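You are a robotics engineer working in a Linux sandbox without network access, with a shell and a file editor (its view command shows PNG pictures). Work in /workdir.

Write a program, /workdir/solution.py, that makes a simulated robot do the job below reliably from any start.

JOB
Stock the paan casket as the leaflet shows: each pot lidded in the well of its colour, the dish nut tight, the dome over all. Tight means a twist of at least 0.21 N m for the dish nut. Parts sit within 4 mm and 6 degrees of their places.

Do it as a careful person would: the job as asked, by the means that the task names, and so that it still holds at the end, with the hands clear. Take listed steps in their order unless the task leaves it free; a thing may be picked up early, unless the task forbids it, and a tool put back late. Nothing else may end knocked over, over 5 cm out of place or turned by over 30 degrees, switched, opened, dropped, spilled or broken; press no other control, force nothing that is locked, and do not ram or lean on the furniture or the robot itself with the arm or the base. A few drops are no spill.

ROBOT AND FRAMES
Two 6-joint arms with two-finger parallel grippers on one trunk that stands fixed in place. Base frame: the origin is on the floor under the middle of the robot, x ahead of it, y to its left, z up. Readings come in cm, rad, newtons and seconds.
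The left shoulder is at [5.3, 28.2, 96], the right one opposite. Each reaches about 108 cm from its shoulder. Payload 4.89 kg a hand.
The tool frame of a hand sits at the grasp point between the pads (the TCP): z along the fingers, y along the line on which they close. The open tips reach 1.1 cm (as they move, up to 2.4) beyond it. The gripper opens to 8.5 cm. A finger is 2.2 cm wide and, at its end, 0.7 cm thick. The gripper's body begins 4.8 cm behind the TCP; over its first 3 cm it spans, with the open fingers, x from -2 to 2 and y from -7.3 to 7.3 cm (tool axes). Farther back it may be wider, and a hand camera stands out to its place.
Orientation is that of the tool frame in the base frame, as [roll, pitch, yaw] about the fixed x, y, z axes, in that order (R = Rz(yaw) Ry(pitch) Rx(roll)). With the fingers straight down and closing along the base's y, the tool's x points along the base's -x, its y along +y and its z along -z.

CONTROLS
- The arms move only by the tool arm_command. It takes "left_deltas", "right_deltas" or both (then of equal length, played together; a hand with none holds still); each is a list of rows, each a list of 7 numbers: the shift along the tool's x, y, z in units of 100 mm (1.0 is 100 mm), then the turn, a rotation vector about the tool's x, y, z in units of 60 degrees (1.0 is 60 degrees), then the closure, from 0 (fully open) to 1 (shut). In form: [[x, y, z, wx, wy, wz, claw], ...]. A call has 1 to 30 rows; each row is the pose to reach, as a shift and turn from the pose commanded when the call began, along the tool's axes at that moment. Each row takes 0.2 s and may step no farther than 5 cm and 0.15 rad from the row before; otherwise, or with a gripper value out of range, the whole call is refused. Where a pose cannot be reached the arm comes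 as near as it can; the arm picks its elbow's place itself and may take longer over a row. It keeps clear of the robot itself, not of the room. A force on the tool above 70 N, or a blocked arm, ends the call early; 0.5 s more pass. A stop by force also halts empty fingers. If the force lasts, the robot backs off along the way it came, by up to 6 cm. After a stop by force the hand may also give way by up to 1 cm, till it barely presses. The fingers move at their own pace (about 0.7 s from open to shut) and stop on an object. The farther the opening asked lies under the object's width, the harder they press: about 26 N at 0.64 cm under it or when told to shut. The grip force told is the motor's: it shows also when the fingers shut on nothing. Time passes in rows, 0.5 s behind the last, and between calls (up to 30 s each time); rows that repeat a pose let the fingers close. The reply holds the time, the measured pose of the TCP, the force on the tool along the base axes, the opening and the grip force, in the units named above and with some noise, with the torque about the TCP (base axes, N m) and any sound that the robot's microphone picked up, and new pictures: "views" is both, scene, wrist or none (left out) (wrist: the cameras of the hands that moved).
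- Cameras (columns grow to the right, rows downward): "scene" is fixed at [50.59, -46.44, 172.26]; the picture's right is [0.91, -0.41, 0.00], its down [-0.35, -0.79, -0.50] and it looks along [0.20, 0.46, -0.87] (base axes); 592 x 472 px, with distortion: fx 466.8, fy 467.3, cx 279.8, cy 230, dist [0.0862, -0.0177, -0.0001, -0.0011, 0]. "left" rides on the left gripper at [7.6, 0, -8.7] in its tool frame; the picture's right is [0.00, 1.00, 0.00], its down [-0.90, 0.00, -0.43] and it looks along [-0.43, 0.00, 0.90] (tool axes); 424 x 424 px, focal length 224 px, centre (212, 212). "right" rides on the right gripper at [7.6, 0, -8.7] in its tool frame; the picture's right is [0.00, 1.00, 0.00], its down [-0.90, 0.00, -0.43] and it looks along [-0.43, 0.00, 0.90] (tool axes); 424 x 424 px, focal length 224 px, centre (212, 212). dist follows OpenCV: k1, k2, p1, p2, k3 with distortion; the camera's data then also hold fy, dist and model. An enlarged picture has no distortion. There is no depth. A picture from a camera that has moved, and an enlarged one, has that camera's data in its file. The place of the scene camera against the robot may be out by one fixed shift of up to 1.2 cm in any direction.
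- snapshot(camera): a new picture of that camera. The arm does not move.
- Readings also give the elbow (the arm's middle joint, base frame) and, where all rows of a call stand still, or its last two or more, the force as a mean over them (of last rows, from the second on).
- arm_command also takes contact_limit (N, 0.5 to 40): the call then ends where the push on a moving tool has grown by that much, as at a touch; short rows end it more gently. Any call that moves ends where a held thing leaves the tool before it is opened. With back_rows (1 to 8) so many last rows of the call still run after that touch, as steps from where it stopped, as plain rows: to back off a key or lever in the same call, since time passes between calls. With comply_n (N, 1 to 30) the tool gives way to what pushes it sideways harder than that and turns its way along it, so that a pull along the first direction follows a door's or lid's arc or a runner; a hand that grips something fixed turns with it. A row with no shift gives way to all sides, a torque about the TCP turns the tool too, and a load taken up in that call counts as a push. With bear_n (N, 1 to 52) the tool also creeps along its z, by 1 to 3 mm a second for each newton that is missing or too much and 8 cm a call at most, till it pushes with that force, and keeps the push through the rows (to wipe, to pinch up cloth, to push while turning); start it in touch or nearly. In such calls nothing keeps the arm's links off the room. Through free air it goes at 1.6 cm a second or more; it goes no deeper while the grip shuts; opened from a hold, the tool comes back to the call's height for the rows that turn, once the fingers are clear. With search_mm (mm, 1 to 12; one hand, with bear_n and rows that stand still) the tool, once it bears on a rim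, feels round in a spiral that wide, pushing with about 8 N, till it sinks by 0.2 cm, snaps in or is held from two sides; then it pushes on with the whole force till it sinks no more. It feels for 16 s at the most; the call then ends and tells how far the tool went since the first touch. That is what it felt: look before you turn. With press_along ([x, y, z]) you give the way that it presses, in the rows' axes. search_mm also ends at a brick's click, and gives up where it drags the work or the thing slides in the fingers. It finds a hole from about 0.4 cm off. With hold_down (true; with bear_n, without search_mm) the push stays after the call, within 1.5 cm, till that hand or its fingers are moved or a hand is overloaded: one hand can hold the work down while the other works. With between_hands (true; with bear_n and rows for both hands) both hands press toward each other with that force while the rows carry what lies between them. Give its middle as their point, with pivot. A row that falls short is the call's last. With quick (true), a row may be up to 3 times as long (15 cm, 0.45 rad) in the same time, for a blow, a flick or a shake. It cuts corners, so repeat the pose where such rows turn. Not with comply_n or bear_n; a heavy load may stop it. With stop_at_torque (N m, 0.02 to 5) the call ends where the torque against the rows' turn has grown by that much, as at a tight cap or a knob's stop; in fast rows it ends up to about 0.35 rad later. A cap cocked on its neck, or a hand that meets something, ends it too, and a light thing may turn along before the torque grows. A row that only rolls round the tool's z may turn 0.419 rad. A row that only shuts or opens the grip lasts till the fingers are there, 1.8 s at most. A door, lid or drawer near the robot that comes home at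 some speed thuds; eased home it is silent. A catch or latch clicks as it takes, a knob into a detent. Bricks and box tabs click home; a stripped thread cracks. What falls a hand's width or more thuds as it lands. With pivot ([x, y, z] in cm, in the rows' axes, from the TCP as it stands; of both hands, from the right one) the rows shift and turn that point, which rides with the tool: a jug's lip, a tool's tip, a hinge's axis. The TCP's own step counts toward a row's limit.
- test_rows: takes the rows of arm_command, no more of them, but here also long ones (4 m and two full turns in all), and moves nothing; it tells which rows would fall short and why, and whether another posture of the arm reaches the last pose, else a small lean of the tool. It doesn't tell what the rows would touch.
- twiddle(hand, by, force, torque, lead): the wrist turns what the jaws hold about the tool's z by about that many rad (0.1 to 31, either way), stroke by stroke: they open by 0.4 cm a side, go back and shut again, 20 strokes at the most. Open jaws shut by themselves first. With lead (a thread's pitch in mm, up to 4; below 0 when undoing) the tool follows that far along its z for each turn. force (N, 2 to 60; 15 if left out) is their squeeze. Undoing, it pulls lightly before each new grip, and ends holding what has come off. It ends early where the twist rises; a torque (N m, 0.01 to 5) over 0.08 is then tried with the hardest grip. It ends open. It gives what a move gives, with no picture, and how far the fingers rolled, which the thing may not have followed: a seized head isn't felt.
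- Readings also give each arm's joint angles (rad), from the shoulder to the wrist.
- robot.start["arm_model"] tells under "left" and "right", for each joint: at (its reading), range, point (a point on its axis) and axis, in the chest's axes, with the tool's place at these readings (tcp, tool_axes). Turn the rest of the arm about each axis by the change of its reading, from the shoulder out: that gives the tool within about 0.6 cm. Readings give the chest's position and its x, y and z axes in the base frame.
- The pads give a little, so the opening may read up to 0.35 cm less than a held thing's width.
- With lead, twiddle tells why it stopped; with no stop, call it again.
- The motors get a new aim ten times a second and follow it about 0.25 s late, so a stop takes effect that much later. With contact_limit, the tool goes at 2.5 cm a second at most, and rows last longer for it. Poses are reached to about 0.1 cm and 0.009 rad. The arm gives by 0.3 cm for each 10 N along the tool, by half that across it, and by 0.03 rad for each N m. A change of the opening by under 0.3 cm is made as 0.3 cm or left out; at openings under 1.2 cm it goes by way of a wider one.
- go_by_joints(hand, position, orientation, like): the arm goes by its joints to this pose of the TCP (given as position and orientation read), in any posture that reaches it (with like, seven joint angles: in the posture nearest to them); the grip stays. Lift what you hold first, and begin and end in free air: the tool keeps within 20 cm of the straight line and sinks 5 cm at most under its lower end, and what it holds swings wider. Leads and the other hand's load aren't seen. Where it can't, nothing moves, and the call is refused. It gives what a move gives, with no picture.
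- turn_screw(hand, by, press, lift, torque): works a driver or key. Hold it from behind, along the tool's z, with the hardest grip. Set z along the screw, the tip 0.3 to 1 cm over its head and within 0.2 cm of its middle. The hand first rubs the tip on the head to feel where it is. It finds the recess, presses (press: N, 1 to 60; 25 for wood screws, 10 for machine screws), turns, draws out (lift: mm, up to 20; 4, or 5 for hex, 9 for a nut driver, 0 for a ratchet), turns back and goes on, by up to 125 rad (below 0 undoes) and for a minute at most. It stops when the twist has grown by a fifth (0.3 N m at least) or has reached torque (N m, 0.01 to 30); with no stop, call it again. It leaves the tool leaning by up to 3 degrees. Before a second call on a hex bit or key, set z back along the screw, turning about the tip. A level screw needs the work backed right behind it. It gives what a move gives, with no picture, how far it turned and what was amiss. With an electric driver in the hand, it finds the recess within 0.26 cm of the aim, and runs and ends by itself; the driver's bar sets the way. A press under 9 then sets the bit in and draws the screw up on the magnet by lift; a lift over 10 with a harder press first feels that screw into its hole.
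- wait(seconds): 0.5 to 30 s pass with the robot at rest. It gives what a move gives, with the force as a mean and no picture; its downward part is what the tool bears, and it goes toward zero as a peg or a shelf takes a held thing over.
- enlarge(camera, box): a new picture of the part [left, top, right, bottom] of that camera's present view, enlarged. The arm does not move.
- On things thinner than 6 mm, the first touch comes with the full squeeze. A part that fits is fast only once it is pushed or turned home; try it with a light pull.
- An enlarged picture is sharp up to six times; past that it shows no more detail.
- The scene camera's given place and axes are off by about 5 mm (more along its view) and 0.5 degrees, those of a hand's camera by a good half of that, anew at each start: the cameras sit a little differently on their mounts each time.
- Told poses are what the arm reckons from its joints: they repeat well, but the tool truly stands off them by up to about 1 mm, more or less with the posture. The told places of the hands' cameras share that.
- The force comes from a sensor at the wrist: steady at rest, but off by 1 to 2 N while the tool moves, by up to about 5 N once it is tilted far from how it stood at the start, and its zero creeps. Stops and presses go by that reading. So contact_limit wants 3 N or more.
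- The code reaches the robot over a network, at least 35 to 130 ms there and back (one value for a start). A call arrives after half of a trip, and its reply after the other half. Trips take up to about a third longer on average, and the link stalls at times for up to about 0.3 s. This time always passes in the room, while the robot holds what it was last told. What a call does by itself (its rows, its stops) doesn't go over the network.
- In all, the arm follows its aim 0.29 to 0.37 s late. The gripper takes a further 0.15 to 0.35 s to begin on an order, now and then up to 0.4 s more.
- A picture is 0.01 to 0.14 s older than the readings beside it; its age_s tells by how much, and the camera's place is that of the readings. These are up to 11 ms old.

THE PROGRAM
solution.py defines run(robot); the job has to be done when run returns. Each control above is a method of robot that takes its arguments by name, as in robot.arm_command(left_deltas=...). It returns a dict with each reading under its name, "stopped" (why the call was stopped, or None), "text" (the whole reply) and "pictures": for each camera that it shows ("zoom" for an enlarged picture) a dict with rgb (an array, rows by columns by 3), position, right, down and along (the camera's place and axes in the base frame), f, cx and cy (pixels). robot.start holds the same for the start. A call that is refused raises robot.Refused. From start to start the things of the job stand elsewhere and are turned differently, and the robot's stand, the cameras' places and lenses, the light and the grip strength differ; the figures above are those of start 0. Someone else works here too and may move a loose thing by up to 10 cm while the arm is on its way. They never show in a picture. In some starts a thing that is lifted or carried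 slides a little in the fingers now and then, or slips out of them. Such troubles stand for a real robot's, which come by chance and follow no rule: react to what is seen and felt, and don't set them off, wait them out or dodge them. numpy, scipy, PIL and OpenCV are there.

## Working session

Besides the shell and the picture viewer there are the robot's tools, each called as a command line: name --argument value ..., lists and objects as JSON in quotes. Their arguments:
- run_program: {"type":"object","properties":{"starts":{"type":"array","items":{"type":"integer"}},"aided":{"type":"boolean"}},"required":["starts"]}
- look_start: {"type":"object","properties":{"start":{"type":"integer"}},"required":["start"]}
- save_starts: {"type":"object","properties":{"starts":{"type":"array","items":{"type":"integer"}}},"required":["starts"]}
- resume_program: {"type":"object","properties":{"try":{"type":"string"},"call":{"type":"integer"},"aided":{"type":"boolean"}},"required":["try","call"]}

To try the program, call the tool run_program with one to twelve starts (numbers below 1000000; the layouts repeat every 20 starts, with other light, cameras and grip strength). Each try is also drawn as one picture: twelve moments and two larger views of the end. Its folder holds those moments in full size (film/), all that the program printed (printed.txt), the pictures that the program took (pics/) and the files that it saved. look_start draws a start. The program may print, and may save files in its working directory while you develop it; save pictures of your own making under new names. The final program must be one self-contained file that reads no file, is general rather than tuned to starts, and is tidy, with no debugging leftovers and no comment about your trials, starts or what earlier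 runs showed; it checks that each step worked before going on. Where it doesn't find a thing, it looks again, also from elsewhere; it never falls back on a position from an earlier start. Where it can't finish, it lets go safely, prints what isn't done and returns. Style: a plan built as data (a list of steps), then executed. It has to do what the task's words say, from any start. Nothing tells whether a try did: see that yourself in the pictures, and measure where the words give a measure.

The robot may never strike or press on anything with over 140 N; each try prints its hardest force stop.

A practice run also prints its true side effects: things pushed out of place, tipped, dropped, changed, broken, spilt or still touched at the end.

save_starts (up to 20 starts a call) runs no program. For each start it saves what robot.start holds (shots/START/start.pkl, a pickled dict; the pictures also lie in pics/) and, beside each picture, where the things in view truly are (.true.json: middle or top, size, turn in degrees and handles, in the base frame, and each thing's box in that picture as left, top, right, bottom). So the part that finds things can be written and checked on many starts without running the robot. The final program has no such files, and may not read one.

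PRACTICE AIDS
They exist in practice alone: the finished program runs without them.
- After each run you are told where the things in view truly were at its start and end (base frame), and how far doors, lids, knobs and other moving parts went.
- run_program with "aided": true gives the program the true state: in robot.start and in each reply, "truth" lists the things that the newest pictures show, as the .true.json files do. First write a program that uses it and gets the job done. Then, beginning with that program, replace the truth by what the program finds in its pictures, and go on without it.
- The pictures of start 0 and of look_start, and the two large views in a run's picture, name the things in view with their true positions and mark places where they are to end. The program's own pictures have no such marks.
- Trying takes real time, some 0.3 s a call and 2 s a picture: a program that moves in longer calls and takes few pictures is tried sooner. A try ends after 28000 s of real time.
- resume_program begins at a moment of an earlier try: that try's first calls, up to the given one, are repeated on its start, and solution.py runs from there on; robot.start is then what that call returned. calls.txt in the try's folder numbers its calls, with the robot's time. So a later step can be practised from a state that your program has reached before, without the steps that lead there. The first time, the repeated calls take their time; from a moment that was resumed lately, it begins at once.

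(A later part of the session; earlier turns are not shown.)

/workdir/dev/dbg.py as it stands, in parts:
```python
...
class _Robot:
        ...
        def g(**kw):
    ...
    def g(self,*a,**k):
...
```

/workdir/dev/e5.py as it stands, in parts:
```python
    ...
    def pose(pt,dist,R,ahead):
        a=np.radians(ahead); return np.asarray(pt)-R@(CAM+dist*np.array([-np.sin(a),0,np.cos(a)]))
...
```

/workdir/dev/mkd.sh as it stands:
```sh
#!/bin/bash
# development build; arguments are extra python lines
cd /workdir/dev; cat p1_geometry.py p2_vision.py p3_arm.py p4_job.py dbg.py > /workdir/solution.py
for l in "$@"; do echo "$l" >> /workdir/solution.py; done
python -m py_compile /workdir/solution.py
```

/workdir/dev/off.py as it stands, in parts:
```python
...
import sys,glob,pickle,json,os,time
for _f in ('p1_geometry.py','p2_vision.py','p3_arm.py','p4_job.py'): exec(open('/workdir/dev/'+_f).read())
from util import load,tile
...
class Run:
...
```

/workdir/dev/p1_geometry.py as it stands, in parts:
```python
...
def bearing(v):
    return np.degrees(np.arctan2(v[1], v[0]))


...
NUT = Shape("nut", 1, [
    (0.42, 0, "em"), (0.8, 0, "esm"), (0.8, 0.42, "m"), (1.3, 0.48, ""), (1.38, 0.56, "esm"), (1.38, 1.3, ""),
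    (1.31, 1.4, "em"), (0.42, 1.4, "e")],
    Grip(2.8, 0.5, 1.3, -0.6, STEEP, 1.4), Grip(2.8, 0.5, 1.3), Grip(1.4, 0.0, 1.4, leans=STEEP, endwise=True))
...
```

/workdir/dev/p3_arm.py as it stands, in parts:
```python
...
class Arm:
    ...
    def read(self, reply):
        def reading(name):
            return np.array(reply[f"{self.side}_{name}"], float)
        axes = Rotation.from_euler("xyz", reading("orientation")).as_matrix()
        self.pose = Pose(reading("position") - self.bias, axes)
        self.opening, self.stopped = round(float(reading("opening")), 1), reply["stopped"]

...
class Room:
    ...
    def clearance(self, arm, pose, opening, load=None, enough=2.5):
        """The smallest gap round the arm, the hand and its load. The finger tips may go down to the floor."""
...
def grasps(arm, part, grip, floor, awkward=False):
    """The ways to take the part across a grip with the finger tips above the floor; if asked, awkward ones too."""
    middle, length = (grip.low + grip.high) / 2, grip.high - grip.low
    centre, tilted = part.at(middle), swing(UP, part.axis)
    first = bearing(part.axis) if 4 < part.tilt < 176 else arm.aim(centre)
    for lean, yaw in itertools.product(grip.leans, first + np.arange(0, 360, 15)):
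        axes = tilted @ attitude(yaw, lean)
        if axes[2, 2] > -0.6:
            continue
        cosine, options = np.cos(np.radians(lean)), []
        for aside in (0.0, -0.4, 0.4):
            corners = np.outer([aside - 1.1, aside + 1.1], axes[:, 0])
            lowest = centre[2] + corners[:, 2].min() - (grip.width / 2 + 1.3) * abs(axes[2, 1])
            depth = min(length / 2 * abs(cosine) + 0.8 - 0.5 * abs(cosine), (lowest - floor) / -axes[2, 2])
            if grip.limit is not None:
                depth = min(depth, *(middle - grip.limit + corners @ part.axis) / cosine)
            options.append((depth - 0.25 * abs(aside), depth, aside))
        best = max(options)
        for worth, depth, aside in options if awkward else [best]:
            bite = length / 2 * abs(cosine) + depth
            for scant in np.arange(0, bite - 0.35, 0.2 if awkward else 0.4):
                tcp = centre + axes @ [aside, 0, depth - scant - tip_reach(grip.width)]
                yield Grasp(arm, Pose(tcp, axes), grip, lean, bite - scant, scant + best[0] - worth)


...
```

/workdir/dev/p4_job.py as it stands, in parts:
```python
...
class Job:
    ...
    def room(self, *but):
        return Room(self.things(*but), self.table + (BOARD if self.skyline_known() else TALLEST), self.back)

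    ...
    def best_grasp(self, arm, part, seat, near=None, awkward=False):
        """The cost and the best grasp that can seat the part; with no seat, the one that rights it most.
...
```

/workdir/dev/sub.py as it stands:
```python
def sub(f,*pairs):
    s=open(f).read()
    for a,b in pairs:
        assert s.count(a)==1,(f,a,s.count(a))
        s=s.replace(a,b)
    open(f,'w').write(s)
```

```bash
cd /workdir/dev; sed -n '1,4p' /workdir/runs/025_start2007/calls.txt | cut -c1-150; tail -2 /workdir/runs/025_start2007/calls.txt | cut -c1-150; ./mkd.sh "RESUME='/workdir/runs/025_start2007/state_609_s7.pkl'" "MAXCALLS=1600" "MAXCPU=1500"
```

```text
1 3.5 s arm_command
2 6.8 s arm_command
3 6.9 s snapshot
4 12.2 s arm_command
770 2241.8 s arm_command
771 2243.9 s arm_command
```

resume_program --try "025_start2007" --call 609

```text
start 2007: the program ran to its end; ended at 1964 s after 122 calls; force stops 0; side effects: none; picture: runs/026_start2007/film.png
truly, at the start (base frame, cm): paan casket tray middle [92.5, 3.8, 80.6], turned 4.0 degrees; white pot middle [69.8, -31.8, 78.2], turned -77.0 degrees; pot lid middle [76.5, 46.1, 78.0], turned -14.0 degrees; blue pot middle [92.9, -36.0, 78.5], turned -116.0 degrees; pot lid middle [71.5, 32.3, 77.8], turned -65.0 degrees; red pot middle [90.2, -9.2, 78.3], turned -105.0 degrees; pot lid middle [84.8, 24.2, 78.0], turned -164.0 degrees; green pot middle [77.0, -13.5, 78.5], turned 117.0 degrees; pot lid middle [93.3, 26.5, 78.0], turned 34.0 degrees; yellow pot middle [76.4, -30.5, 78.5], turned 87.0 degrees; pot lid middle [87.1, 36.8, 78.0], turned -136.0 degrees; leaf dish middle [86.3, -25.0, 77.6], turned -90.0 degrees; casket dome middle [89.2, 50.1, 83.8], turned 92.0 degrees; dish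 nut middle [83.7, -33.8, 77.5], turned 89.0 degrees; dome board middle [83.4, 38.6, 76.4], turned -92.0 degrees; pot board middle [82.0, -25.0, 76.4], turned -90.0 degrees
truly, at the end (base frame, cm): paan casket tray middle [81.6, 3.9, 80.6], turned 7.0 degrees; white pot middle [81.1, 8.8, 78.2], turned -162.0 degrees; pot lid middle [81.1, 8.8, 80.5], turned -66.0 degrees; blue pot middle [76.8, 4.8, 78.2], turned -108.0 degrees; pot lid middle [86.2, -25.0, 78.0], turned -51.0 degrees; red pot middle [76.3, -30.5, 78.5], turned 171.0 degrees; pot lid middle [86.1, 6.0, 80.5], turned 178.0 degrees; green pot middle [87.0, 36.9, 78.5], turned 173.0 degrees; pot lid middle [77.1, -13.5, 78.0], turned 7.0 degrees; yellow pot middle [86.1, 5.9, 78.2], turned 129.0 degrees; pot lid middle [76.8, 4.9, 80.5], turned 148.0 degrees; leaf dish middle [84.9, 24.3, 77.6], turned 53.0 degrees; casket dome middle [89.2, 50.1, 83.8], turned 92.0 degrees; dish nut middle [82.8, -2.6, 77.4], turned -163.0 degrees
screw the nut on tight: the nut can't be taken as it lies
screw the nut on tight: the nut can't be taken as it lies
screw the nut on tight: the nut can't be taken as it lies
screw the nut on tight: the nut can't be taken as it lies
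screw the nut on tight: the nut can't be taken as it lies
screw the nut on tight: the nut can't be taken as it lies
screw the nut on tight: the nut can't be taken as it lies
screw the nut on tight: the nut can't be taken as it lies
not done screw the nut on tight
```

```bash
cd /workdir/dev; R=/workdir/runs/026_start2007; grep -v "cand\|cpu [0-9.]*$" $R/log.txt | cut -c1-170 | sed -n 1,30p;  grep "grasp \|look right <nut\|look left <nut" $R/log.txt | cut -c1-190 | head -20
```

```text
   0.0 #609  STEP screw the nut on tight
   0.0 #609  > changes
1510.7 #611   changed [[ 76.02 -29.95  78.49] [ 77.22 -32.55  78.49] [77.42 -0.15 78.49] [ 76.62 -27.15  78.49] [ 73.82 -28.15  78.49]] truth []
1510.7 #616  > inspect <pot [ 76.48 -30.47  78.51] t0 s0.79>
1523.6 #618    = <pot [ 76.42 -30.49  78.6 ] t0 s0.78 c[0.98 0.02]> 
1523.6 #618  > lay_aside [<nut [82.96 -2.49 77.45] t19 s0.59>]
1523.6 #618   > pick <nut [82.96 -2.49 77.45] t19 s0.59> {left ([82.9  -2.09 79.94] yaw-81 lean0) w2.8 lean0 bite0.5} None
1543.0 #623    look left <nut [82.81 -2.72 77.18] t18 s0.63> moved [-0.15 -0.24 -0.28] 
1543.0 #623    TROUBLE the nut can't be taken as it lies
1543.0 #623  > recover
1548.1 #624   > find_tray
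1572.9 #630    look right <tray [81.68  3.93 80.84] t0 s0.63> moved [ 0.12  0.06 -0.13] 
1572.9 #630  > lay_aside [<nut [82.81 -2.72 77.18] t18 s0.63>]
1572.9 #630   TROUBLE the nut can't be taken as it lies
1572.9 #630  > recover
1572.9 #630   > find_tray
1593.2 #634    look right <tray [81.66  3.93 80.83] t0 s0.63> moved [ 0.09  0.08 -0.12] 
1593.2 #634  > changes
1605.0 #638   changed [[98.55 -9.17 77.49] [ 77.55 -13.57  77.49]] truth []
1605.0 #640  > scan right [82.81 -2.72 77.18] 18.14 5
1619.9 #643  > inspect <nut [82.81 -2.72 77.18] t0 s0.00>
1632.1 #647    = <nut [82.91 -2.64 77.54] t17 s0.58> 
1632.1 #647  > lay_aside [<nut [82.91 -2.64 77.54] t17 s0.58>]
1632.1 #647   > pick <nut [82.91 -2.64 77.54] t17 s0.58> {left ([82.85 -2.24 80.02] yaw-81 lean0) w2.8 lean0 bite0.5} None
1666.9 #652    look left <nut [82.84 -2.71 77.18] t18 s0.65> moved [-0.07 -0.07 -0.36] 
1666.9 #652    TROUBLE the nut can't be taken as it lies
1666.9 #652  > recover
1671.5 #653   > find_tray
1693.0 #658    look right <tray [81.68  3.92 80.86] t0 s0.63> moved [ 0.11  0.05 -0.05] 
1693.0 #658  > lay_aside [<nut [82.84 -2.71 77.18] t18 s0.65>]
1523.6 #618    grasp right <nut [82.96 -2.49 77.45] t19 s0.59> [4.99 {right ([82.83 -2.11 79.94] yaw108 lean0) w2.8 lean0 bite0.5}] cpu 2.8
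1523.6 #618   grasp right <nut [82.96 -2.49 77.45] t19 s0.59> [9.99 {right ([82.83 -2.11 79.94] yaw108 lean0) w2.8 lean0 bite0.5}] cpu 3.0
1523.6 #618    grasp left <nut [82.96 -2.49 77.45] t19 s0.59> [4.75 {left ([82.9  -2.09 79.94] yaw-81 lean0) w2.8 lean0 bite0.5}] cpu 2.3
1523.6 #618   grasp left <nut [82.96 -2.49 77.45] t19 s0.59> [9.75 {left ([82.9  -2.09 79.94] yaw-81 lean0) w2.8 lean0 bite0.5}] cpu 2.5
1543.0 #623    look left <nut [82.81 -2.72 77.18] t18 s0.63> moved [-0.15 -0.24 -0.28] 
1543.0 #623     grasp left <nut [82.81 -2.72 77.18] t18 s0.63> [inf None] cpu 2.6
1543.0 #623    grasp left <nut [82.81 -2.72 77.18] t18 s0.63> [inf None] cpu 2.6
1572.9 #630    grasp right <nut [82.81 -2.72 77.18] t18 s0.63> [inf None] cpu 2.3
1572.9 #630   grasp right <nut [82.81 -2.72 77.18] t18 s0.63> [inf None] cpu 2.4
1572.9 #630    grasp left <nut [82.81 -2.72 77.18] t18 s0.63> [inf None] cpu 2.2
1572.9 #630   grasp left <nut [82.81 -2.72 77.18] t18 s0.63> [inf None] cpu 2.3
1632.1 #647    grasp right <nut [82.91 -2.64 77.54] t17 s0.58> [5.08 {right ([82.89 -2.24 80.02] yaw93 lean0) w2.8 lean0 bite0.5}] cpu 2.5
1632.1 #647   grasp right <nut [82.91 -2.64 77.54] t17 s0.58> [10.08 {right ([82.89 -2.24 80.02] yaw93 lean0) w2.8 lean0 bite0.5}] cpu 2.8
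1632.1 #647    grasp left <nut [82.91 -2.64 77.54] t17 s0.58> [4.86 {left ([82.85 -2.24 80.02] yaw-81 lean0) w2.8 lean0 bite0.5}] cpu 2.3
1632.1 #647   grasp left <nut [82.91 -2.64 77.54] t17 s0.58> [9.86 {left ([82.85 -2.24 80.02] yaw-81 lean0) w2.8 lean0 bite0.5}] cpu 2.5
1666.9 #652    look left <nut [82.84 -2.71 77.18] t18 s0.65> moved [-0.07 -0.07 -0.36] 
1666.9 #652     grasp left <nut [82.84 -2.71 77.18] t18 s0.65> [inf None] cpu 2.2
1666.9 #652    grasp left <nut [82.84 -2.71 77.18] t18 s0.65> [inf None] cpu 2.3
1693.0 #658    grasp right <nut [82.84 -2.71 77.18] t18 s0.65> [inf None] cpu 2.3
1693.0 #658   grasp right <nut [82.84 -2.71 77.18] t18 s0.65> [inf None] cpu 2.4
```

```bash
cd /workdir/dev; cat > /tmp/e.py <<'EOF'
from sub import sub
sub('p3_arm.py',
('''    for lean, yaw in itertools.product(grip.leans, first + np.arange(0, 360, 15)):
''','''    asides, least, step = ((0.0, -0.7, 0.7), 0.05, 0.2) if awkward else ((0.0, -0.4, 0.4), 0.35, 0.4)
    for lean, yaw in itertools.product(grip.leans, first + np.arange(0, 360, 15)):
'''),
("for aside in (0.0, -0.4, 0.4):","for aside in asides:"),
("np.arange(0, bite - 0.35, 0.2 if awkward else 0.4)","np.arange(0, bite - least, step)"))
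EOF
PYTHONPATH=. ./py /tmp/e.py; cat > /tmp/d10.py <<'EOF'
exec(open('/workdir/dev/off.py').read())
r=Run('025_start2007')
for n,m in ((508,None),(585,None),(609,None),(609,[82.81,-2.72,77.18])):
  job=r.job(n)
  nut=[t for t in job.loose if t.shape is NUT][0]
  if m: nut.middle=np.array(m)
  for arm in job.arms:
    t=time.time(); c,g=job.best_grasp(arm,nut,None)
    print(n,arm.side,c,g and (g.lean,bearing(g.pose.axes[:,1]),g.bite,g.opening,g.pose.tcp,job.room(nut).clearance(arm,g.pose,g.opening)),'%.1f s'%(time.time()-t))
EOF
./py /tmp/d10.py;  ./mkd.sh "RESUME='/workdir/runs/025_start2007/state_609_s7.pkl'" "MAXCALLS=1600" "MAXCPU=1500"
```

```text
508 right inf None 2.8 s
508 left inf None 2.6 s
585 right 13.540979393847493 (20, np.float64(33.25759647875334), np.float64(0.24970583941434232), 4.199999999999999, array([82.85, -2.32, 80.25]), np.float64(0.13733161409691252)) 4.4 s
585 left 11.36810371642837 (0, np.float64(38.63215004715402), np.float64(0.5), 3.6999999999999997, array([82.52, -1.94, 79.94]), np.float64(0.1343793417165252)) 4.0 s
609 right 9.842107434314968 (0, np.float64(-176.7424035212467), np.float64(0.5), 4.199999999999999, array([82.92, -1.79, 79.94]), np.float64(0.39213414837232463)) 3.9 s
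609 left 9.871368167614996 (0, np.float64(8.632150047154001), np.float64(0.5), 4.199999999999999, array([82.86, -1.79, 79.94]), np.float64(0.3921341483723251)) 3.8 s
609 right 11.688269137649865 (15, np.float64(-176.86028132112145), np.float64(0.27635331245894723), 3.6999999999999997, array([82.81, -2.69, 79.97]), np.float64(0.28546020763237295)) 4.2 s
609 left 11.913519340371193 (0, np.float64(8.454176345277347), np.float64(0.30000000000000004), 4.199999999999999, array([82.71, -2.03, 79.87]), np.float64(0.3193982589180888)) 3.9 s
```

resume_program --try "025_start2007" --call 609

```text
start 2007: the program ran to its end; ended at 2288 s after 263 calls; force stops 0; side effects: none; picture: runs/027_start2007/film.png
truly, at the start (base frame, cm): paan casket tray middle [92.5, 3.8, 80.6], turned 4.0 degrees; white pot middle [69.8, -31.8, 78.2], turned -77.0 degrees; pot lid middle [76.5, 46.1, 78.0], turned -14.0 degrees; blue pot middle [92.9, -36.0, 78.5], turned -116.0 degrees; pot lid middle [71.5, 32.3, 77.8], turned -65.0 degrees; red pot middle [90.2, -9.2, 78.3], turned -105.0 degrees; pot lid middle [84.8, 24.2, 78.0], turned -164.0 degrees; green pot middle [77.0, -13.5, 78.5], turned 117.0 degrees; pot lid middle [93.3, 26.5, 78.0], turned 34.0 degrees; yellow pot middle [76.4, -30.5, 78.5], turned 87.0 degrees; pot lid middle [87.1, 36.8, 78.0], turned -136.0 degrees; leaf dish middle [86.3, -25.0, 77.6], turned -90.0 degrees; casket dome middle [89.2, 50.1, 83.8], turned 92.0 degrees; dish nut middle [83.7, -33.8, 77.5], turned 89.0 degrees; dome board middle [83.4, 38.6, 76.4], turned -92.0 degrees; pot board middle [82.0, -25.0, 76.4], turned -90.0 degrees
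truly, at the end (base frame, cm): paan casket tray middle [88.8, 4.1, 80.6], turned -10.0 degrees; white pot middle [89.7, 8.9, 78.2], turned -178.0 degrees; pot lid middle [89.8, 8.9, 80.5], turned -82.0 degrees; blue pot middle [84.5, 6.3, 78.2], turned -124.0 degrees; red pot middle [85.3, 0.7, 78.2], turned -127.0 degrees; pot lid middle [85.3, 0.7, 80.5], turned -6.0 degrees; pot lid middle [84.5, 6.4, 80.5], turned 131.0 degrees; leaf dish middle [88.9, 4.1, 83.2], turned 34.0 degrees; casket dome middle [88.8, 4.1, 83.5], turned 34.0 degrees; dish nut middle [88.8, 4.1, 84.7], turned 112.0 degrees
screw the nut on tight: the fingers didn't close on a part 2.8 cm wide
done at 2287.6 s, calls 872 cpu 119
```

```bash
cd /workdir/dev; ./mkd.sh "MAXCALLS=1400" "MAXCPU=1500"
```

```text
(no output)
```

run_program --starts '[2010,2011,2012,2013,2014,2015,2016,2017,2018,2019]'

```text
start 2010: the program ran to its end; ended at 1218 s after 464 calls; force stops 0; side effects: none; picture: runs/028_start2010/film.png
truly, at the start (base frame, cm): paan casket tray middle [77.8, 0.7, 80.6], turned 12.0 degrees; white pot middle [75.7, -22.1, 78.5], turned -180.0 degrees; pot lid middle [58.5, 39.7, 78.0], turned 11.0 degrees; blue pot middle [60.6, -43.2, 78.5], turned -88.0 degrees; pot lid middle [65.5, 15.2, 78.0], turned -95.0 degrees; red pot middle [55.1, -14.9, 77.7], turned -113.0 degrees; pot lid middle [68.2, 28.5, 78.0], turned -149.0 degrees; green pot middle [73.9, -15.2, 78.1], turned 36.0 degrees; pot lid middle [74.4, 18.5, 78.0], turned -15.0 degrees; yellow pot middle [62.4, -19.9, 78.5], turned -41.0 degrees; pot lid middle [54.9, 31.4, 77.7], turned -99.0 degrees; leaf dish middle [70.5, -34.8, 77.6], turned 98.0 degrees; casket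 dome middle [73.9, 43.2, 83.6], turned -82.0 degrees; dish nut middle [73.6, -45.4, 77.5], turned 78.0 degrees; dome board middle [67.0, 30.0, 76.4], turned -90.0 degrees; pot board middle [67.8, -31.9, 76.4], turned -88.0 degrees
truly, at the end (base frame, cm): paan casket tray middle [77.7, 0.7, 80.6], turned -1.0 degrees; white pot middle [77.6, 5.7, 78.2], turned 94.0 degrees; pot lid middle [77.6, 5.7, 80.5], turned -51.0 degrees; blue pot middle [72.9, 2.3, 78.2], turned -77.0 degrees; pot lid middle [72.9, 2.3, 80.5], turned -116.0 degrees; red pot middle [74.8, -3.3, 78.2], turned -59.0 degrees; pot lid middle [74.8, -3.3, 80.5], turned -140.0 degrees; leaf dish middle [77.7, 0.8, 83.2], turned 137.0 degrees; casket dome middle [77.8, 0.7, 83.5], turned -126.0 degrees; dish nut middle [77.7, 0.7, 84.7], turned 93.0 degrees; pot board middle [67.8, -31.9, 76.4], turned -88.0 degrees; dome board middle [67.0, 30.0, 76.4], turned -90.0 degrees
put each pot into the well of its colour: the lift was stopped (stopped in row 9 (right hand): the held thing left the tool; the commanded pose is now the measured one)
put each pot into the well of its colour: the lift was stopped (stopped in row 13 (right hand): the held thing left the tool; the commanded pose is now the measured one)
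done at 1217.8 s, calls 464 cpu 204

start 2011: the program ran to its end; ended at 1364 s after 429 calls; force stops 0; side effects: casket lid1 on the floor; picture: runs/028_start2011/film.png
truly, at the start (base frame, cm): paan casket tray middle [75.2, -9.9, 80.6], turned -98.0 degrees; white pot middle [56.1, -36.0, 78.2], turned 170.0 degrees; pot lid middle [59.6, 14.9, 78.0], turned -92.0 degrees; blue pot middle [55.7, -28.7, 78.2], turned 127.0 degrees; pot lid middle [56.9, 4.6, 77.8], turned -169.0 degrees; red pot middle [64.0, -24.2, 78.2], turned 123.0 degrees; pot lid middle [67.1, 13.7, 78.0], turned -92.0 degrees; green pot middle [71.1, -26.5, 78.5], turned -61.0 degrees; pot lid middle [65.5, 5.6, 78.0], turned -62.0 degrees; yellow pot middle [70.6, -56.1, 78.3], turned 87.0 degrees; pot lid middle [77.6, 8.1, 78.0], turned -146.0 degrees; leaf dish middle [62.6, -45.5, 77.6], turned -178.0 degrees; casket dome middle [69.6, 34.6, 83.8], turned -108.0 degrees; dish nut middle [76.5, -51.5, 77.5], turned -171.0 degrees; dome board middle [67.3, 20.2, 76.4], turned -92.0 degrees; pot board middle [68.2, -40.4, 76.4], turned -89.0 degrees
truly, at the end (base frame, cm): paan casket tray middle [75.2, -9.9, 80.6], turned -98.0 degrees; white pot middle [80.1, -10.6, 78.2], turned 147.0 degrees; pot lid middle [71.7, -6.4, 80.5], turned -108.0 degrees; blue pot middle [77.4, -5.6, 78.2], turned 176.0 degrees; pot lid middle [17.4, -21.0, 1.2], turned 44.0 degrees; red pot middle [71.7, -6.4, 78.2], turned -13.0 degrees; pot lid middle [77.4, -5.5, 80.5], turned -60.0 degrees; green pot middle [70.9, -12.2, 78.2], turned -50.0 degrees; pot lid middle [70.9, -12.2, 80.5], turned -59.0 degrees; yellow pot middle [76.0, -14.9, 78.2], turned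 -83.0 degrees; pot lid middle [80.1, -10.5, 80.5], turned -153.0 degrees; leaf dish middle [62.6, -45.5, 77.6], turned -178.0 degrees; casket dome middle [69.6, 34.6, 83.8], turned -108.0 degrees; leaflet middle [97.3, -8.5, 89.3], turned -91.0 degrees; pot board middle [68.2, -40.4, 76.4], turned -89.0 degrees; steel cup of fennel seeds middle [98.0, -40.0, 78.0], turned -90.0 degrees
put a lid on each pot: the lift was stopped (stopped in row 12 (left hand): the held thing left the tool; the commanded pose is now the measured one)
k()
    ~~~~~~~~~~~~~~~^^
  File "solution.py", line 1997, in _ts
    return _stock(self)
  File "solution.py", line 1381, in take_stock
    raise Missing("not found: " + ", ".join(shape.name for shape in self.lacking()))
          ~~~~~~~^^^^^^^^^^^^^^^^^^^^^^^^^^^^^^^^^^^^^^^^^^^^^^^^^^^^^^^^^^^^^^^^^^^
  File "solution.py", line 2001, in _ti
    if text.startswith('not found'): raise RuntimeError(text)
                                     ^^^^^^^^^^^^^^^^^^^^^^^^
RuntimeError: not found: lid

start 2012: the program ran to its end; ended at 1196 s after 458 calls; force stops 0; side effects: none; picture: runs/028_start2012/film.png
truly, at the start (base frame, cm): paan casket tray middle [78.9, -1.2, 80.6], turned 175.0 degrees; white pot middle [73.5, -46.8, 78.5], turned -118.0 degrees; pot lid middle [55.2, 17.4, 77.8], turned 140.0 degrees; blue pot middle [57.4, -50.3, 78.5], turned 47.0 degrees; pot lid middle [64.7, 9.2, 77.8], turned 171.0 degrees; red pot middle [62.2, -22.7, 78.5], turned -23.0 degrees; pot lid middle [65.8, 16.1, 78.0], turned 170.0 degrees; green pot middle [76.3, -22.2, 78.5], turned -96.0 degrees; pot lid middle [55.3, 10.6, 77.8], turned -8.0 degrees; yellow pot middle [54.5, -35.7, 78.2], turned 106.0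 degrees; pot lid middle [74.5, 19.5, 78.0], turned -90.0 degrees; leaf dish middle [70.8, -35.3, 77.6], turned -88.0 degrees; casket dome middle [60.3, 33.6, 83.8], turned -177.0 degrees; dish nut middle [70.3, -19.6, 77.1], turned 56.0 degrees; pot board middle [66.5, -35.4, 76.4], turned -88.0 degrees; dome board middle [67.0, 25.0, 76.4], turned -90.0 degrees
truly, at the end (base frame, cm): paan casket tray middle [78.9, -1.2, 80.6], turned 165.0 degrees; white pot middle [77.6, -5.9, 78.2], turned -43.0 degrees; pot lid middle [73.9, -1.5, 80.5], turned 116.0 degrees; red pot middle [82.7, 1.9, 78.2], turned 10.0 degrees; pot lid middle [77.2, 3.5, 80.5], turned 158.0 degrees; green pot middle [77.1, 3.5, 78.2], turned -156.0 degrees; yellow pot middle [74.0, -1.5, 78.2], turned 107.0 degrees; pot lid middle [82.7, 2.0, 80.5], turned -87.0 degrees; leaf dish middle [78.9, -1.3, 83.2], turned -72.0 degrees; casket dome middle [78.9, -1.3, 83.5], turned 156.0 degrees; dish nut middle [78.9, -1.2, 84.7], turned -22.0 degrees; pot board middle [66.5, -35.5, 76.4], turned -88.0 degrees; dome board middle [67.0, 25.0, 76.4], turned -90.0 degrees
put a lid on each pot: the lift was stopped (stopped in row 6 (left hand): the held thing left the tool; the commanded pose is now the measured one)
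put a lid on each pot: the lift was stopped (stopped in row 11 (left hand): the held thing left the tool; the commanded pose is now the measured one)
done at 1196.2 s, calls 458 cpu 178

start 2013: the program ran to its end; ended at 1209 s after 462 calls; force stops 0; side effects: none; picture: runs/028_start2013/film.png
truly, at the start (base frame, cm): paan casket tray middle [75.3, 5.2, 80.6], turned -97.0 degrees; white pot middle [63.1, -36.5, 78.5], turned -80.0 degrees; pot lid middle [69.7, 22.5, 78.0], turned -173.0 degrees; blue pot middle [55.1, -39.5, 78.2], turned -29.0 degrees; pot lid middle [76.6, 21.0, 77.8], turned 110.0 degrees; red pot middle [63.0, -13.4, 78.5], turned 148.0 degrees; pot lid middle [55.3, 32.4, 77.7], turned -168.0 degrees; green pot middle [69.6, -12.2, 78.5], turned -106.0 degrees; pot lid middle [56.4, 22.0, 78.0], turned -74.0 degrees; yellow pot middle [60.8, -30.3, 78.5], turned -155.0 degrees; pot lid middle [73.2, 31.5, 78.0], turned -84.0 degrees; leaf dish middle [71.0, -23.4, 77.6], turned -89.0 degrees; casket dome middle [65.3, 50.1, 83.8], turned -156.0 degrees; dish nut middle [78.5, -35.0, 77.2], turned 108.0 degrees; pot board middle [66.7, -23.5, 76.4], turned -89.0 degrees; dome board middle [67.2, 36.7, 76.4], turned -90.0 degrees
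truly, at the end (base frame, cm): paan casket tray middle [75.3, 5.2, 80.6], turned -102.0 degrees; pot lid middle [77.7, 9.5, 80.5], turned -153.0 degrees; blue pot middle [77.7, 9.5, 78.2], turned -18.0 degrees; red pot middle [71.9, 8.9, 78.2], turned 70.0 degrees; pot lid middle [70.7, 3.1, 80.5], turned 169.0 degrees; green pot middle [70.7, 3.2, 78.2], turned -96.0 degrees; pot lid middle [71.9, 8.9, 80.5], turned -84.0 degrees; leaf dish middle [75.3, 5.2, 83.2], turned -59.0 degrees; casket dome middle [75.3, 5.3, 83.5], turned 166.0 degrees; dish nut middle [75.3, 5.2, 84.7], turned 122.0 degrees; dome board middle [67.2, 36.7, 76.4], turned -90.0 degrees; pot board middle [66.7, -23.5, 76.4], turned -89.0 degrees
put each pot into the well of its colour: the fingers didn't close on a part 4.05 cm wide
done at 1209.0 s, calls 462 cpu 191

start 2014: the program ran to its end; ended at 1070 s after 409 calls; force stops 0; side effects: none; picture: runs/028_start2014/film.png
truly, at the start (base frame, cm): paan casket tray middle [73.6, -5.7, 80.6], turned -160.0 degrees; white pot middle [65.8, -29.3, 78.5], turned -117.0 degrees; pot lid middle [65.7, 19.5, 78.0], turned 87.0 degrees; blue pot middle [71.6, -44.7, 78.5], turned -112.0 degrees; pot lid middle [68.1, 12.5, 78.0], turned 82.0 degrees; red pot middle [62.3, -23.0, 78.3], turned -73.0 degrees; pot lid middle [72.0, 23.0, 78.0], turned -137.0 degrees; green pot middle [78.5, -23.3, 78.5], turned 64.0 degrees; pot lid middle [79.4, 13.9, 78.0], turned -163.0 degrees; yellow pot middle [62.3, -36.8, 78.2], turned 139.0 degrees; pot lid middle [80.2, 23.2, 78.0], turned -82.0 degrees; leaf dish middle [83.1, -36.0, 77.6], turned 162.0 degrees; casket dome middle [65.3, 38.7, 83.8], turned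 -114.0 degrees; dish nut middle [77.6, -49.6, 77.1], turned -12.0 degrees; pot board middle [74.4, -34.0, 76.4], turned -89.0 degrees; dome board middle [72.0, 27.7, 76.4], turned -82.0 degrees
truly, at the end (base frame, cm): paan casket tray middle [73.4, -5.6, 80.6], turned -162.0 degrees; pot lid middle [74.9, -1.0, 80.5], turned 33.0 degrees; red pot middle [74.9, -1.0, 78.2], turned 0.0 degrees; pot lid middle [69.4, -2.8, 80.5], turned -153.0 degrees; green pot middle [69.5, -2.8, 78.2], turned 39.0 degrees; yellow pot middle [69.4, -8.6, 78.2], turned 176.0 degrees; pot lid middle [69.5, -8.6, 80.5], turned -88.0 degrees; leaf dish middle [73.4, -5.6, 83.2], turned -176.0 degrees; casket dome middle [73.5, -5.6, 83.5], turned -151.0 degrees; dish nut middle [73.4, -5.6, 84.7], turned 69.0 degrees; pot board middle [74.4, -34.0, 76.4], turned -89.0 degrees
done at 1070.4 s, calls 409 cpu 111

start 2015: the program ran to its end; ended at 966 s after 394 calls; force stops 0; side effects: none; picture: runs/028_start2015/film.png
truly, at the start (base frame, cm): paan casket tray middle [76.8, -9.0, 80.6], turned -147.0 degrees; white pot middle [72.2, -26.8, 78.5], turned -126.0 degrees; pot lid middle [64.5, 14.5, 78.0], turned -90.0 degrees; blue pot middle [68.1, -50.9, 78.5], turned 36.0 degrees; pot lid middle [82.2, 9.8, 78.0], turned -86.0 degrees; red pot middle [64.8, -29.5, 78.5], turned -122.0 degrees; pot lid middle [71.5, 16.8, 78.0], turned -51.0 degrees; green pot middle [79.6, -27.1, 78.5], turned 57.0 degrees; pot lid middle [76.5, 8.0, 78.0], turned -90.0 degrees; yellow pot middle [64.4, -40.4, 78.5], turned 6.0 degrees; pot lid middle [84.2, 18.8, 77.7], turned -26.0 degrees; leaf dish middle [81.6, -42.9, 77.5], turned 85.0 degrees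; casket dome middle [74.1, 30.9, 83.8], turned -2.0 degrees; dish nut middle [61.8, -48.8, 77.5], turned 157.0 degrees; dome board middle [72.0, 20.0, 76.4], turned -90.0 degrees; pot board middle [70.2, -41.3, 76.4], turned -89.0 degrees
truly, at the end (base frame, cm): paan casket tray middle [76.7, -9.0, 80.6], turned -147.0 degrees; pot lid middle [76.9, -4.1, 80.5], turned -124.0 degrees; red pot middle [76.9, -4.1, 78.2], turned -33.0 degrees; pot lid middle [73.7, -12.8, 80.5], turned 11.0 degrees; green pot middle [72.1, -7.2, 78.2], turned 21.0 degrees; pot lid middle [72.2, -7.3, 80.5], turned -95.0 degrees; yellow pot middle [73.7, -12.8, 78.2], turned 54.0 degrees; leaf dish middle [76.7, -9.0, 83.2], turned 99.0 degrees; casket dome middle [76.7, -9.0, 83.5], turned -31.0 degrees; dish nut middle [76.7, -9.0, 84.7], turned -175.0 degrees; pot board middle [70.2, -41.3, 76.4], turned -89.0 degrees
done at 966.1 s, calls 394 cpu 90

start 2016: the program ran to its end; ended at 1006 s after 398 calls; force stops 0; side effects: none; picture: runs/028_start2016/film.png
truly, at the start (base frame, cm): paan casket tray middle [70.8, 2.5, 80.6], turned -91.0 degrees; white pot middle [58.2, -26.6, 78.5], turned -17.0 degrees; pot lid middle [55.5, 17.6, 77.7], turned 1.0 degrees; blue pot middle [51.5, -41.9, 78.5], turned 129.0 degrees; pot lid middle [72.2, 19.5, 78.0], turned -110.0 degrees; red pot middle [51.3, -19.6, 78.5], turned -97.0 degrees; pot lid middle [74.0, 33.8, 77.7], turned 97.0 degrees; green pot middle [63.3, -15.4, 78.5], turned 42.0 degrees; pot lid middle [58.7, 29.0, 78.0], turned -49.0 degrees; yellow pot middle [54.5, -33.7, 78.5], turned -90.0 degrees; pot lid middle [69.3, 27.9, 78.0], turned -91.0 degrees; leaf dish middle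 [72.9, -32.0, 77.6], turned -1.0 degrees; casket dome middle [57.9, 44.8, 83.8], turned -168.0 degrees; dish nut middle [64.7, -45.9, 76.8], turned -157.0 degrees; pot board middle [62.0, -30.0, 76.4], turned -90.0 degrees; dome board middle [61.9, 33.6, 76.4], turned -91.0 degrees
truly, at the end (base frame, cm): paan casket tray middle [70.8, 2.5, 80.6], turned -98.0 degrees; blue pot middle [72.9, 6.9, 78.2], turned -135.0 degrees; red pot middle [67.3, 6.0, 78.2], turned -152.0 degrees; pot lid middle [66.4, 0.3, 80.5], turned 67.0 degrees; green pot middle [66.4, 0.2, 78.2], turned 45.0 degrees; pot lid middle [67.2, 6.0, 80.5], turned -79.0 degrees; pot lid middle [73.0, 6.9, 80.5], turned -72.0 degrees; leaf dish middle [70.7, 2.5, 83.2], turned 20.0 degrees; casket dome middle [70.8, 2.6, 83.5], turned 153.0 degrees; dish nut middle [70.8, 2.5, 84.7], turned -60.0 degrees; dome board middle [61.9, 33.6, 76.4], turned -91.0 degrees; pot board middle [61.6, -29.9, 76.4], turned -91.0 degrees
done at 1005.7 s, calls 398 cpu 98

start 2017: the program ran to its end; ended at 1058 s after 421 calls; force stops 0; side effects: none; picture: runs/028_start2017/film.png
truly, at the start (base frame, cm): paan casket tray middle [75.9, 9.0, 80.6], turned -44.0 degrees; white pot middle [80.2, -33.9, 78.5], turned -49.0 degrees; pot lid middle [60.2, 28.4, 77.7], turned 107.0 degrees; blue pot middle [62.3, -28.0, 78.5], turned 180.0 degrees; pot lid middle [67.6, 28.8, 78.0], turned -90.0 degrees; red pot middle [71.0, -33.6, 78.5], turned 110.0 degrees; pot lid middle [73.8, 33.6, 78.0], turned -8.0 degrees; green pot middle [71.9, -11.0, 78.5], turned -94.0 degrees; pot lid middle [75.8, 26.9, 78.0], turned -97.0 degrees; yellow pot middle [59.8, -9.6, 78.2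], turned -121.0 degrees; pot lid middle [82.2, 28.4, 78.0], turned 28.0 degrees; leaf dish middle [83.0, -19.6, 77.5], turned 170.0 degrees; casket dome middle [71.3, 54.8, 83.8], turned -49.0 degrees; dish nut middle [65.4, -16.3, 77.5], turned 103.0 degrees; pot board middle [71.4, -22.1, 76.4], turned -94.0 degrees; dome board middle [72.2, 40.8, 76.4], turned -90.0 degrees
truly, at the end (base frame, cm): paan casket tray middle [75.6, 8.9, 80.6], turned -55.0 degrees; white pot middle [79.5, 11.7, 78.2], turned -25.0 degrees; blue pot middle [74.1, 13.6, 78.2], turned -89.0 degrees; pot lid middle [74.2, 13.6, 80.5], turned -125.0 degrees; red pot middle [70.7, 9.0, 78.2], turned 128.0 degrees; pot lid middle [79.5, 11.7, 80.5], turned -23.0 degrees; pot lid middle [70.7, 9.0, 80.5], turned -126.0 degrees; leaf dish middle [75.7, 8.9, 83.2], turned -170.0 degrees; casket dome middle [75.6, 8.9, 83.5], turned -87.0 degrees; dish nut middle [75.6, 8.9, 84.7], turned 99.0 degrees; dome board middle [72.2, 40.8, 76.4], turned -90.0 degrees
put a lid on each pot: the fingers didn't close on a part 1.34 cm wide
done at 1058.3 s, calls 421 cpu 112

start 2018: the program ran to its end; ended at 1075 s after 428 calls; force stops 0; side effects: none; picture: runs/028_start2018/film.png
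truly, at the start (base frame, cm): paan casket tray middle [87.1, 3.0, 80.6], turned 176.0 degrees; white pot middle [72.7, -18.4, 78.5], turned 121.0 degrees; pot lid middle [68.9, 29.4, 78.0], turned -96.0 degrees; blue pot middle [67.7, -38.1, 78.5], turned 179.0 degrees; pot lid middle [67.0, 21.7, 78.0], turned -167.0 degrees; red pot middle [65.6, -15.9, 78.2], turned -97.0 degrees; pot lid middle [80.1, 30.1, 78.0], turned 70.0 degrees; green pot middle [84.4, -16.1, 78.5], turned -16.0 degrees; pot lid middle [80.1, 21.7, 78.0], turned -96.0 degrees; yellow pot middle [87.2, -41.5, 78.3], turned 164.0 degrees; pot lid middle [86.8, 24.8, 78.0], turned 128.0 degrees; leaf dish middle [83.7, -29.3, 77.6], turned -177.0 degrees; casket dome middle [77.9, 44.3, 83.8], turned -27.0 degrees; dish nut middle [79.6, -44.2, 77.5], turned -173.0 degrees; pot board middle [76.5, -29.2, 76.4], turned -95.0 degrees
truly, at the end (base frame, cm): paan casket tray middle [83.9, 1.6, 80.6], turned 159.0 degrees; pot lid middle [82.6, 6.3, 80.5], turned -128.0 degrees; pot lid middle [79.0, 1.9, 80.5], turned 166.0 degrees; red pot middle [88.0, 4.2, 78.2], turned 120.0 degrees; green pot middle [82.6, 6.4, 78.2], turned -84.0 degrees; pot lid middle [88.0, 4.3, 80.5], turned -103.0 degrees; yellow pot middle [79.0, 1.9, 78.2], turned 168.0 degrees; leaf dish middle [84.0, 1.6, 83.2], turned -171.0 degrees; casket dome middle [83.9, 1.6, 83.5], turned -58.0 degrees; dish nut middle [83.9, 1.6, 84.7], turned -161.0 degrees
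put each pot into the well of its colour: the tray isn't where it was
done at 1075.1 s, calls 428 cpu 106

start 2019: the program ran to its end; ended at 1038 s after 401 calls; force stops 0; side effects: none; picture: runs/028_start2019/film.png
truly, at the start (base frame, cm): paan casket tray middle [66.0, -4.9, 80.6], turned -75.0 degrees; white pot middle [69.2, -19.1, 78.3], turned -99.0 degrees; pot lid middle [53.6, 31.8, 78.0], turned -31.0 degrees; blue pot middle [59.7, -48.4, 78.5], turned 94.0 degrees; pot lid middle [73.0, 14.0, 77.8], turned -6.0 degrees; red pot middle [55.9, -20.1, 78.5], turned 0.0 degrees; pot lid middle [51.0, 17.4, 77.8], turned 117.0 degrees; green pot middle [54.7, -38.8, 78.5], turned -82.0 degrees; pot lid middle [62.6, 20.2, 78.0], turned 28.0 degrees; yellow pot middle [55.9, -31.7, 78.5], turned -24.0 degrees; pot lid middle [70.3, 22.1, 78.0], turned 67.0 degrees; leaf dish middle [74.0, -40.5, 77.5], turned -77.0 degrees; casket dome middle [68.1, 39.3, 83.8], turned -83.0 degrees; dish nut middle [65.7, -50.9, 76.8], turned -106.0 degrees; pot board middle [62.0, -35.0, 76.4], turned -90.0 degrees; dome board middle [62.5, 29.6, 76.4], turned -89.0 degrees
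truly, at the end (base frame, cm): paan casket tray middle [66.0, -4.9, 80.6], turned -83.0 degrees; pot lid middle [66.8, -0.1, 80.5], turned -91.0 degrees; blue pot middle [66.9, -0.1, 78.2], turned 180.0 degrees; red pot middle [61.6, -2.5, 78.2], turned -38.0 degrees; pot lid middle [62.3, -8.3, 80.5], turned 59.0 degrees; green pot middle [62.3, -8.3, 78.2], turned -41.0 degrees; pot lid middle [61.6, -2.5, 80.5], turned 8.0 degrees; leaf dish middle [66.0, -4.9, 83.2], turned -63.0 degrees; casket dome middle [66.0, -5.0, 83.5], turned -121.0 degrees; dish nut middle [66.0, -4.9, 84.7], turned -19.0 degrees; pot board middle [62.0, -34.9, 76.4], turned -90.0 degrees; dome board middle [62.5, 29.6, 76.4], turned -89.0 degrees
done at 1038.2 s, calls 401 cpu 113
```

```bash
cd /workdir/dev; R=/workdir/runs/028_start2011; grep -n "held thing" $R/log.txt | cut -c1-100; n=$(grep -n "held thing" $R/log.txt | head -1 | cut -d: -f1); sed -n "$((n-10)),$((n+8))p" $R/log.txt | cut -c1-230; echo; for r in /workdir/runs/02[028]_start*; do grep -H -B7 "held thing left" $r/log.txt 2>/dev/null | grep "> pick\|  \. arm_command \[\] " | sed 's/.*runs\///; s/ c\[[^]]*\]//; s/  */ /g' | cut -c1-175; done
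```

```text
308: 628.0 #288     . arm_command [] [56.91, 3.81, 91.03] F [0.3, 0.7, 0.0] T [-0.09, 0.05, 0.02] o 
309: 628.0 #288   TROUBLE the lift was stopped (stopped in row 12 (left hand): the held thing left t
 600.8 #276  > confirm left <lid [ 80.17 -10.59  80.56] t1 s0.54> seat:lid4
 603.9 #278   look left <lid [ 80.21 -10.58  80.5 ] t0 s0.76> moved [ 0.03  0.01 -0.06] 
 603.9 #279   look left <tray [75.29 -9.97 80.68] t0 s0.63> moved [ 0.01 -0.    0.02] 
 603.9 #279  grasp left <lid [57.07  4.62 77.75] t26 s0.72> [2.12 {left ([57.04  3.77 80.25] yaw-92 lean16) w1.3 lean10 bite0.8}] cpu 0.3
 603.9 #279  > pick <lid [57.07  4.62 77.75] t26 s0.72> {left ([57.04  3.77 80.25] yaw-92 lean16) w1.3 lean10 bite0.8} seat:lid3
 614.2 #283   look left <lid [56.98  4.64 77.67] t26 s0.81> moved [-0.09  0.02 -0.08] 
 614.2 #283   grasp left <lid [56.98  4.64 77.67] t26 s0.81> [2.12 {left ([56.96  3.82 80.18] yaw-91 lean16) w1.3 lean10 bite0.8}] cpu 0.2
 620.5 #285     . arm_command [[contact_limit 6]] [56.95, 3.28, 81.96] F [0.1, 0.4, 0.7] T [-0.08, 0.02, 0.02] o 2.73  
 623.6 #286     . arm_command [[contact_limit 3.50]] [56.89, 3.88, 80.13] F [0.5, 0.6, 0.7] T [-0.1, 0.08, 0.04] o 2.73  
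 625.2 #287     opening 0.00 -> 1.4
 628.0 #288     . arm_command [] [56.91, 3.81, 91.03] F [0.3, 0.7, 0.0] T [-0.09, 0.05, 0.02] o 0.0 stopped in row 12 (left hand): the held thing left the tool; the commanded pose is now the measured one 
 628.0 #288   TROUBLE the lift was stopped (stopped in row 12 (left hand): the held thing left the tool; the commanded pose is now the measured one)
 628.0 #288  > recover
 629.0 #289     SOUND ['heard: thud, thud']
 629.0 #289     opening 0.00 -> 0.0
 629.0 #289   > find_tray
 653.8 #294    look right <tray [75.33 -9.88 80.77] t0 s0.62> moved [ 0.13  0.1  -0.24] 
 653.8 #294  > changes
 663.7 #297   changed [[56.86  5.69 78.11] [57.66  8.49 78.11] [56.06  2.89 78.11] [54.66  7.69 78.11] [53.86  4.89 78.11]] truth []

020_start1011/log.txt- 241.5 #80 > pick <pot [ 71.05 -26.55 78.58] t0 s0.77> {right ([ 71.05 -26.55 80.53] yaw2 lean0) w4.0 lean0 bite2.0} seat:pot3
020_start1011/log.txt: 268.1 #89 . arm_command [] [71.05, -26.59, 90.61] F [-0.3, -0.5, -0.6] T [0.06, -0.06, -0.02] o 2.9 stopped in row 13 (right hand): the held thing left 
020_start1011/log.txt- 663.2 #285 > pick <lid [65.4 5.54 77.97] t0 s0.65> {left ([65.4 5.54 80.44] yaw-20 lean0) w1.3 lean0 bite1.0} seat:lid3
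020_start1011/log.txt: 685.9 #294 . arm_command [] [65.46, 5.61, 90.75] F [0.7, 0.4, 0.2] T [-0.05, 0.13, 0.0] o 0.0 stopped in row 13 (left hand): the held thing left the too
020_start1015/log.txt: 665.5 #316 . arm_command [] [78.44, -22.35, 90.73] F [1.0, -0.4, 0.4] T [0.06, 0.14, 0.04] o 0.0 stopped in row 10 (right hand): the held thing left the
020_start1015/log.txt: 761.7 #367 . arm_command [] [73.24, -18.34, 89.62] F [0.1, -0.4, 0.0] T [0.05, 0.02, 0.02] o 0.0 stopped in row 15 (right hand): the held thing left the
022_start2005/log.txt- 396.6 #168 > pick <pot [ 72.1 -36.42 78.67] t0 s0.80> {right ([ 72.04 -36.41 80.87] yaw-7 lean20) w4.0 lean20 bite1.8} seat:pot0
022_start2005/log.txt: 419.8 #177 . arm_command [] [72.05, -36.41, 83.98] F [2.2, 0.0, 0.0] T [0.02, 0.31, -0.01] o 0.35 stopped in row 7 (right hand): the held thing left the
022_start2006/log.txt: 731.0 #306 . arm_command [] [83.14, 20.44, 94.57] F [0.0, 0.4, -0.6] T [-0.09, -0.03, 0.03] o 0.0 stopped in row 11 (left hand): the held thing left the
022_start2006/log.txt- 787.4 #324 > pick <lid [79.61 24.07 77.85] t133 s0.60> {left ([79.6 24.39 79.59] yaw-88 lean28) w4.2 lean-105 bite0.7} None
022_start2006/log.txt: 817.0 #333 . arm_command [] [79.52, 24.83, 90.05] F [-0.4, 0.3, -2.5] T [-0.24, -0.03, 0.0] o 1.7 stopped in row 12 (left hand): the held thing left the
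022_start2007/log.txt- 489.0 #199 > pick <pot [90.28 -9.14 78.36] t25 s0.76> {right ([90.27 -8.26 80.37] yaw75 lean8) w4.0 lean20 bite1.8} seat:pot3
022_start2007/log.txt: 512.9 #208 . arm_command [] [90.15, -8.13, 87.86] F [-0.5, 0.4, -0.1] T [-0.07, -0.09, -0.01] o 0.0 stopped in row 10 (right hand): the held thing left 
022_start2007/log.txt: 861.6 #380 . arm_command [] [81.65, 3.81, 90.1] F [0.1, -0.1, -0.2] T [0.01, 0.0, -0.01] o 0.0 stopped in row 15 (right hand): the held thing left the t
022_start2007/log.txt- 952.5 #423 > pick <nut [ 83.84 -33.71 77.58] t0 s0.76> {right ([ 83.84 -33.71 79.47] yaw-4 lean0) w2.8 lean0 bite1.1} seat:nut
022_start2007/log.txt: 974.3 #432 . arm_command [] [83.81, -33.85, 88.56] F [-0.1, -0.3, 0.1] T [0.04, -0.01, -0.02] o 0.0 stopped in row 11 (right hand): the held thing left 
022_start2007/log.txt:1034.0 #458 . arm_command [] [81.7, 0.07, 89.9] F [-0.1, -0.6, -0.2] T [0.07, -0.03, 0.0] o 0.0 stopped in row 15 (right hand): the held thing left the t
028_start2010/log.txt- 229.0 #92 > pick <pot [ 62.45 -19.98 78.6 ] t0 s0.84> {right ([ 62.45 -19.98 80.55] yaw9 lean0) w4.0 lean0 bite2.0} seat:pot0
028_start2010/log.txt: 251.0 #101 . arm_command [] [62.5, -19.98, 87.08] F [-0.1, 0.0, -0.1] T [0.01, -0.02, -0.03] o 0.48 stopped in row 9 (right hand): the held thing left t
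028_start2010/log.txt- 385.6 #163 > pick <pot [ 75.69 -22.14 78.6 ] t0 s0.80> {right ([ 75.69 -22.14 80.56] yaw5 lean0) w4.0 lean0 bite2.0} seat:pot1
028_start2010/log.txt: 409.2 #172 . arm_command [] [75.71, -22.14, 90.79] F [-0.2, 0.4, -0.4] T [-0.05, -0.03, -0.06] o 2.6 stopped in row 13 (right hand): the held thing left
028_start2011/log.txt- 603.9 #279 > pick <lid [57.07 4.62 77.75] t26 s0.72> {left ([57.04 3.77 80.25] yaw-92 lean16) w1.3 lean10 bite0.8} seat:lid3
028_start2011/log.txt: 628.0 #288 . arm_command [] [56.91, 3.81, 91.03] F [0.3, 0.7, 0.0] T [-0.09, 0.05, 0.02] o 0.0 stopped in row 12 (left hand): the held thing left the to
028_start2012/log.txt- 515.9 #219 > pick <lid [74.53 19.45 77.99] t0 s0.78> {left ([74.53 19.45 80.46] yaw-8 lean0) w1.3 lean0 bite1.0} seat:lid0
028_start2012/log.txt: 535.9 #228 . arm_command [] [74.51, 19.5, 82.57] F [0.1, 0.4, 0.8] T [-0.05, 0.01, -0.01] o 0.0 stopped in row 6 (left hand): the held thing left the to
028_start2012/log.txt- 591.3 #246 > pick <lid [74.5 19.53 77.97] t0 s0.79> {left ([74.5 19.53 80.43] yaw-7 lean0) w1.3 lean0 bite1.0} seat:lid0
028_start2012/log.txt: 612.9 #255 . arm_command [] [74.47, 19.53, 89.9] F [-0.2, 0.6, 0.6] T [-0.08, -0.04, -0.01] o 0.0 stopped in row 11 (left hand): the held thing left the
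```

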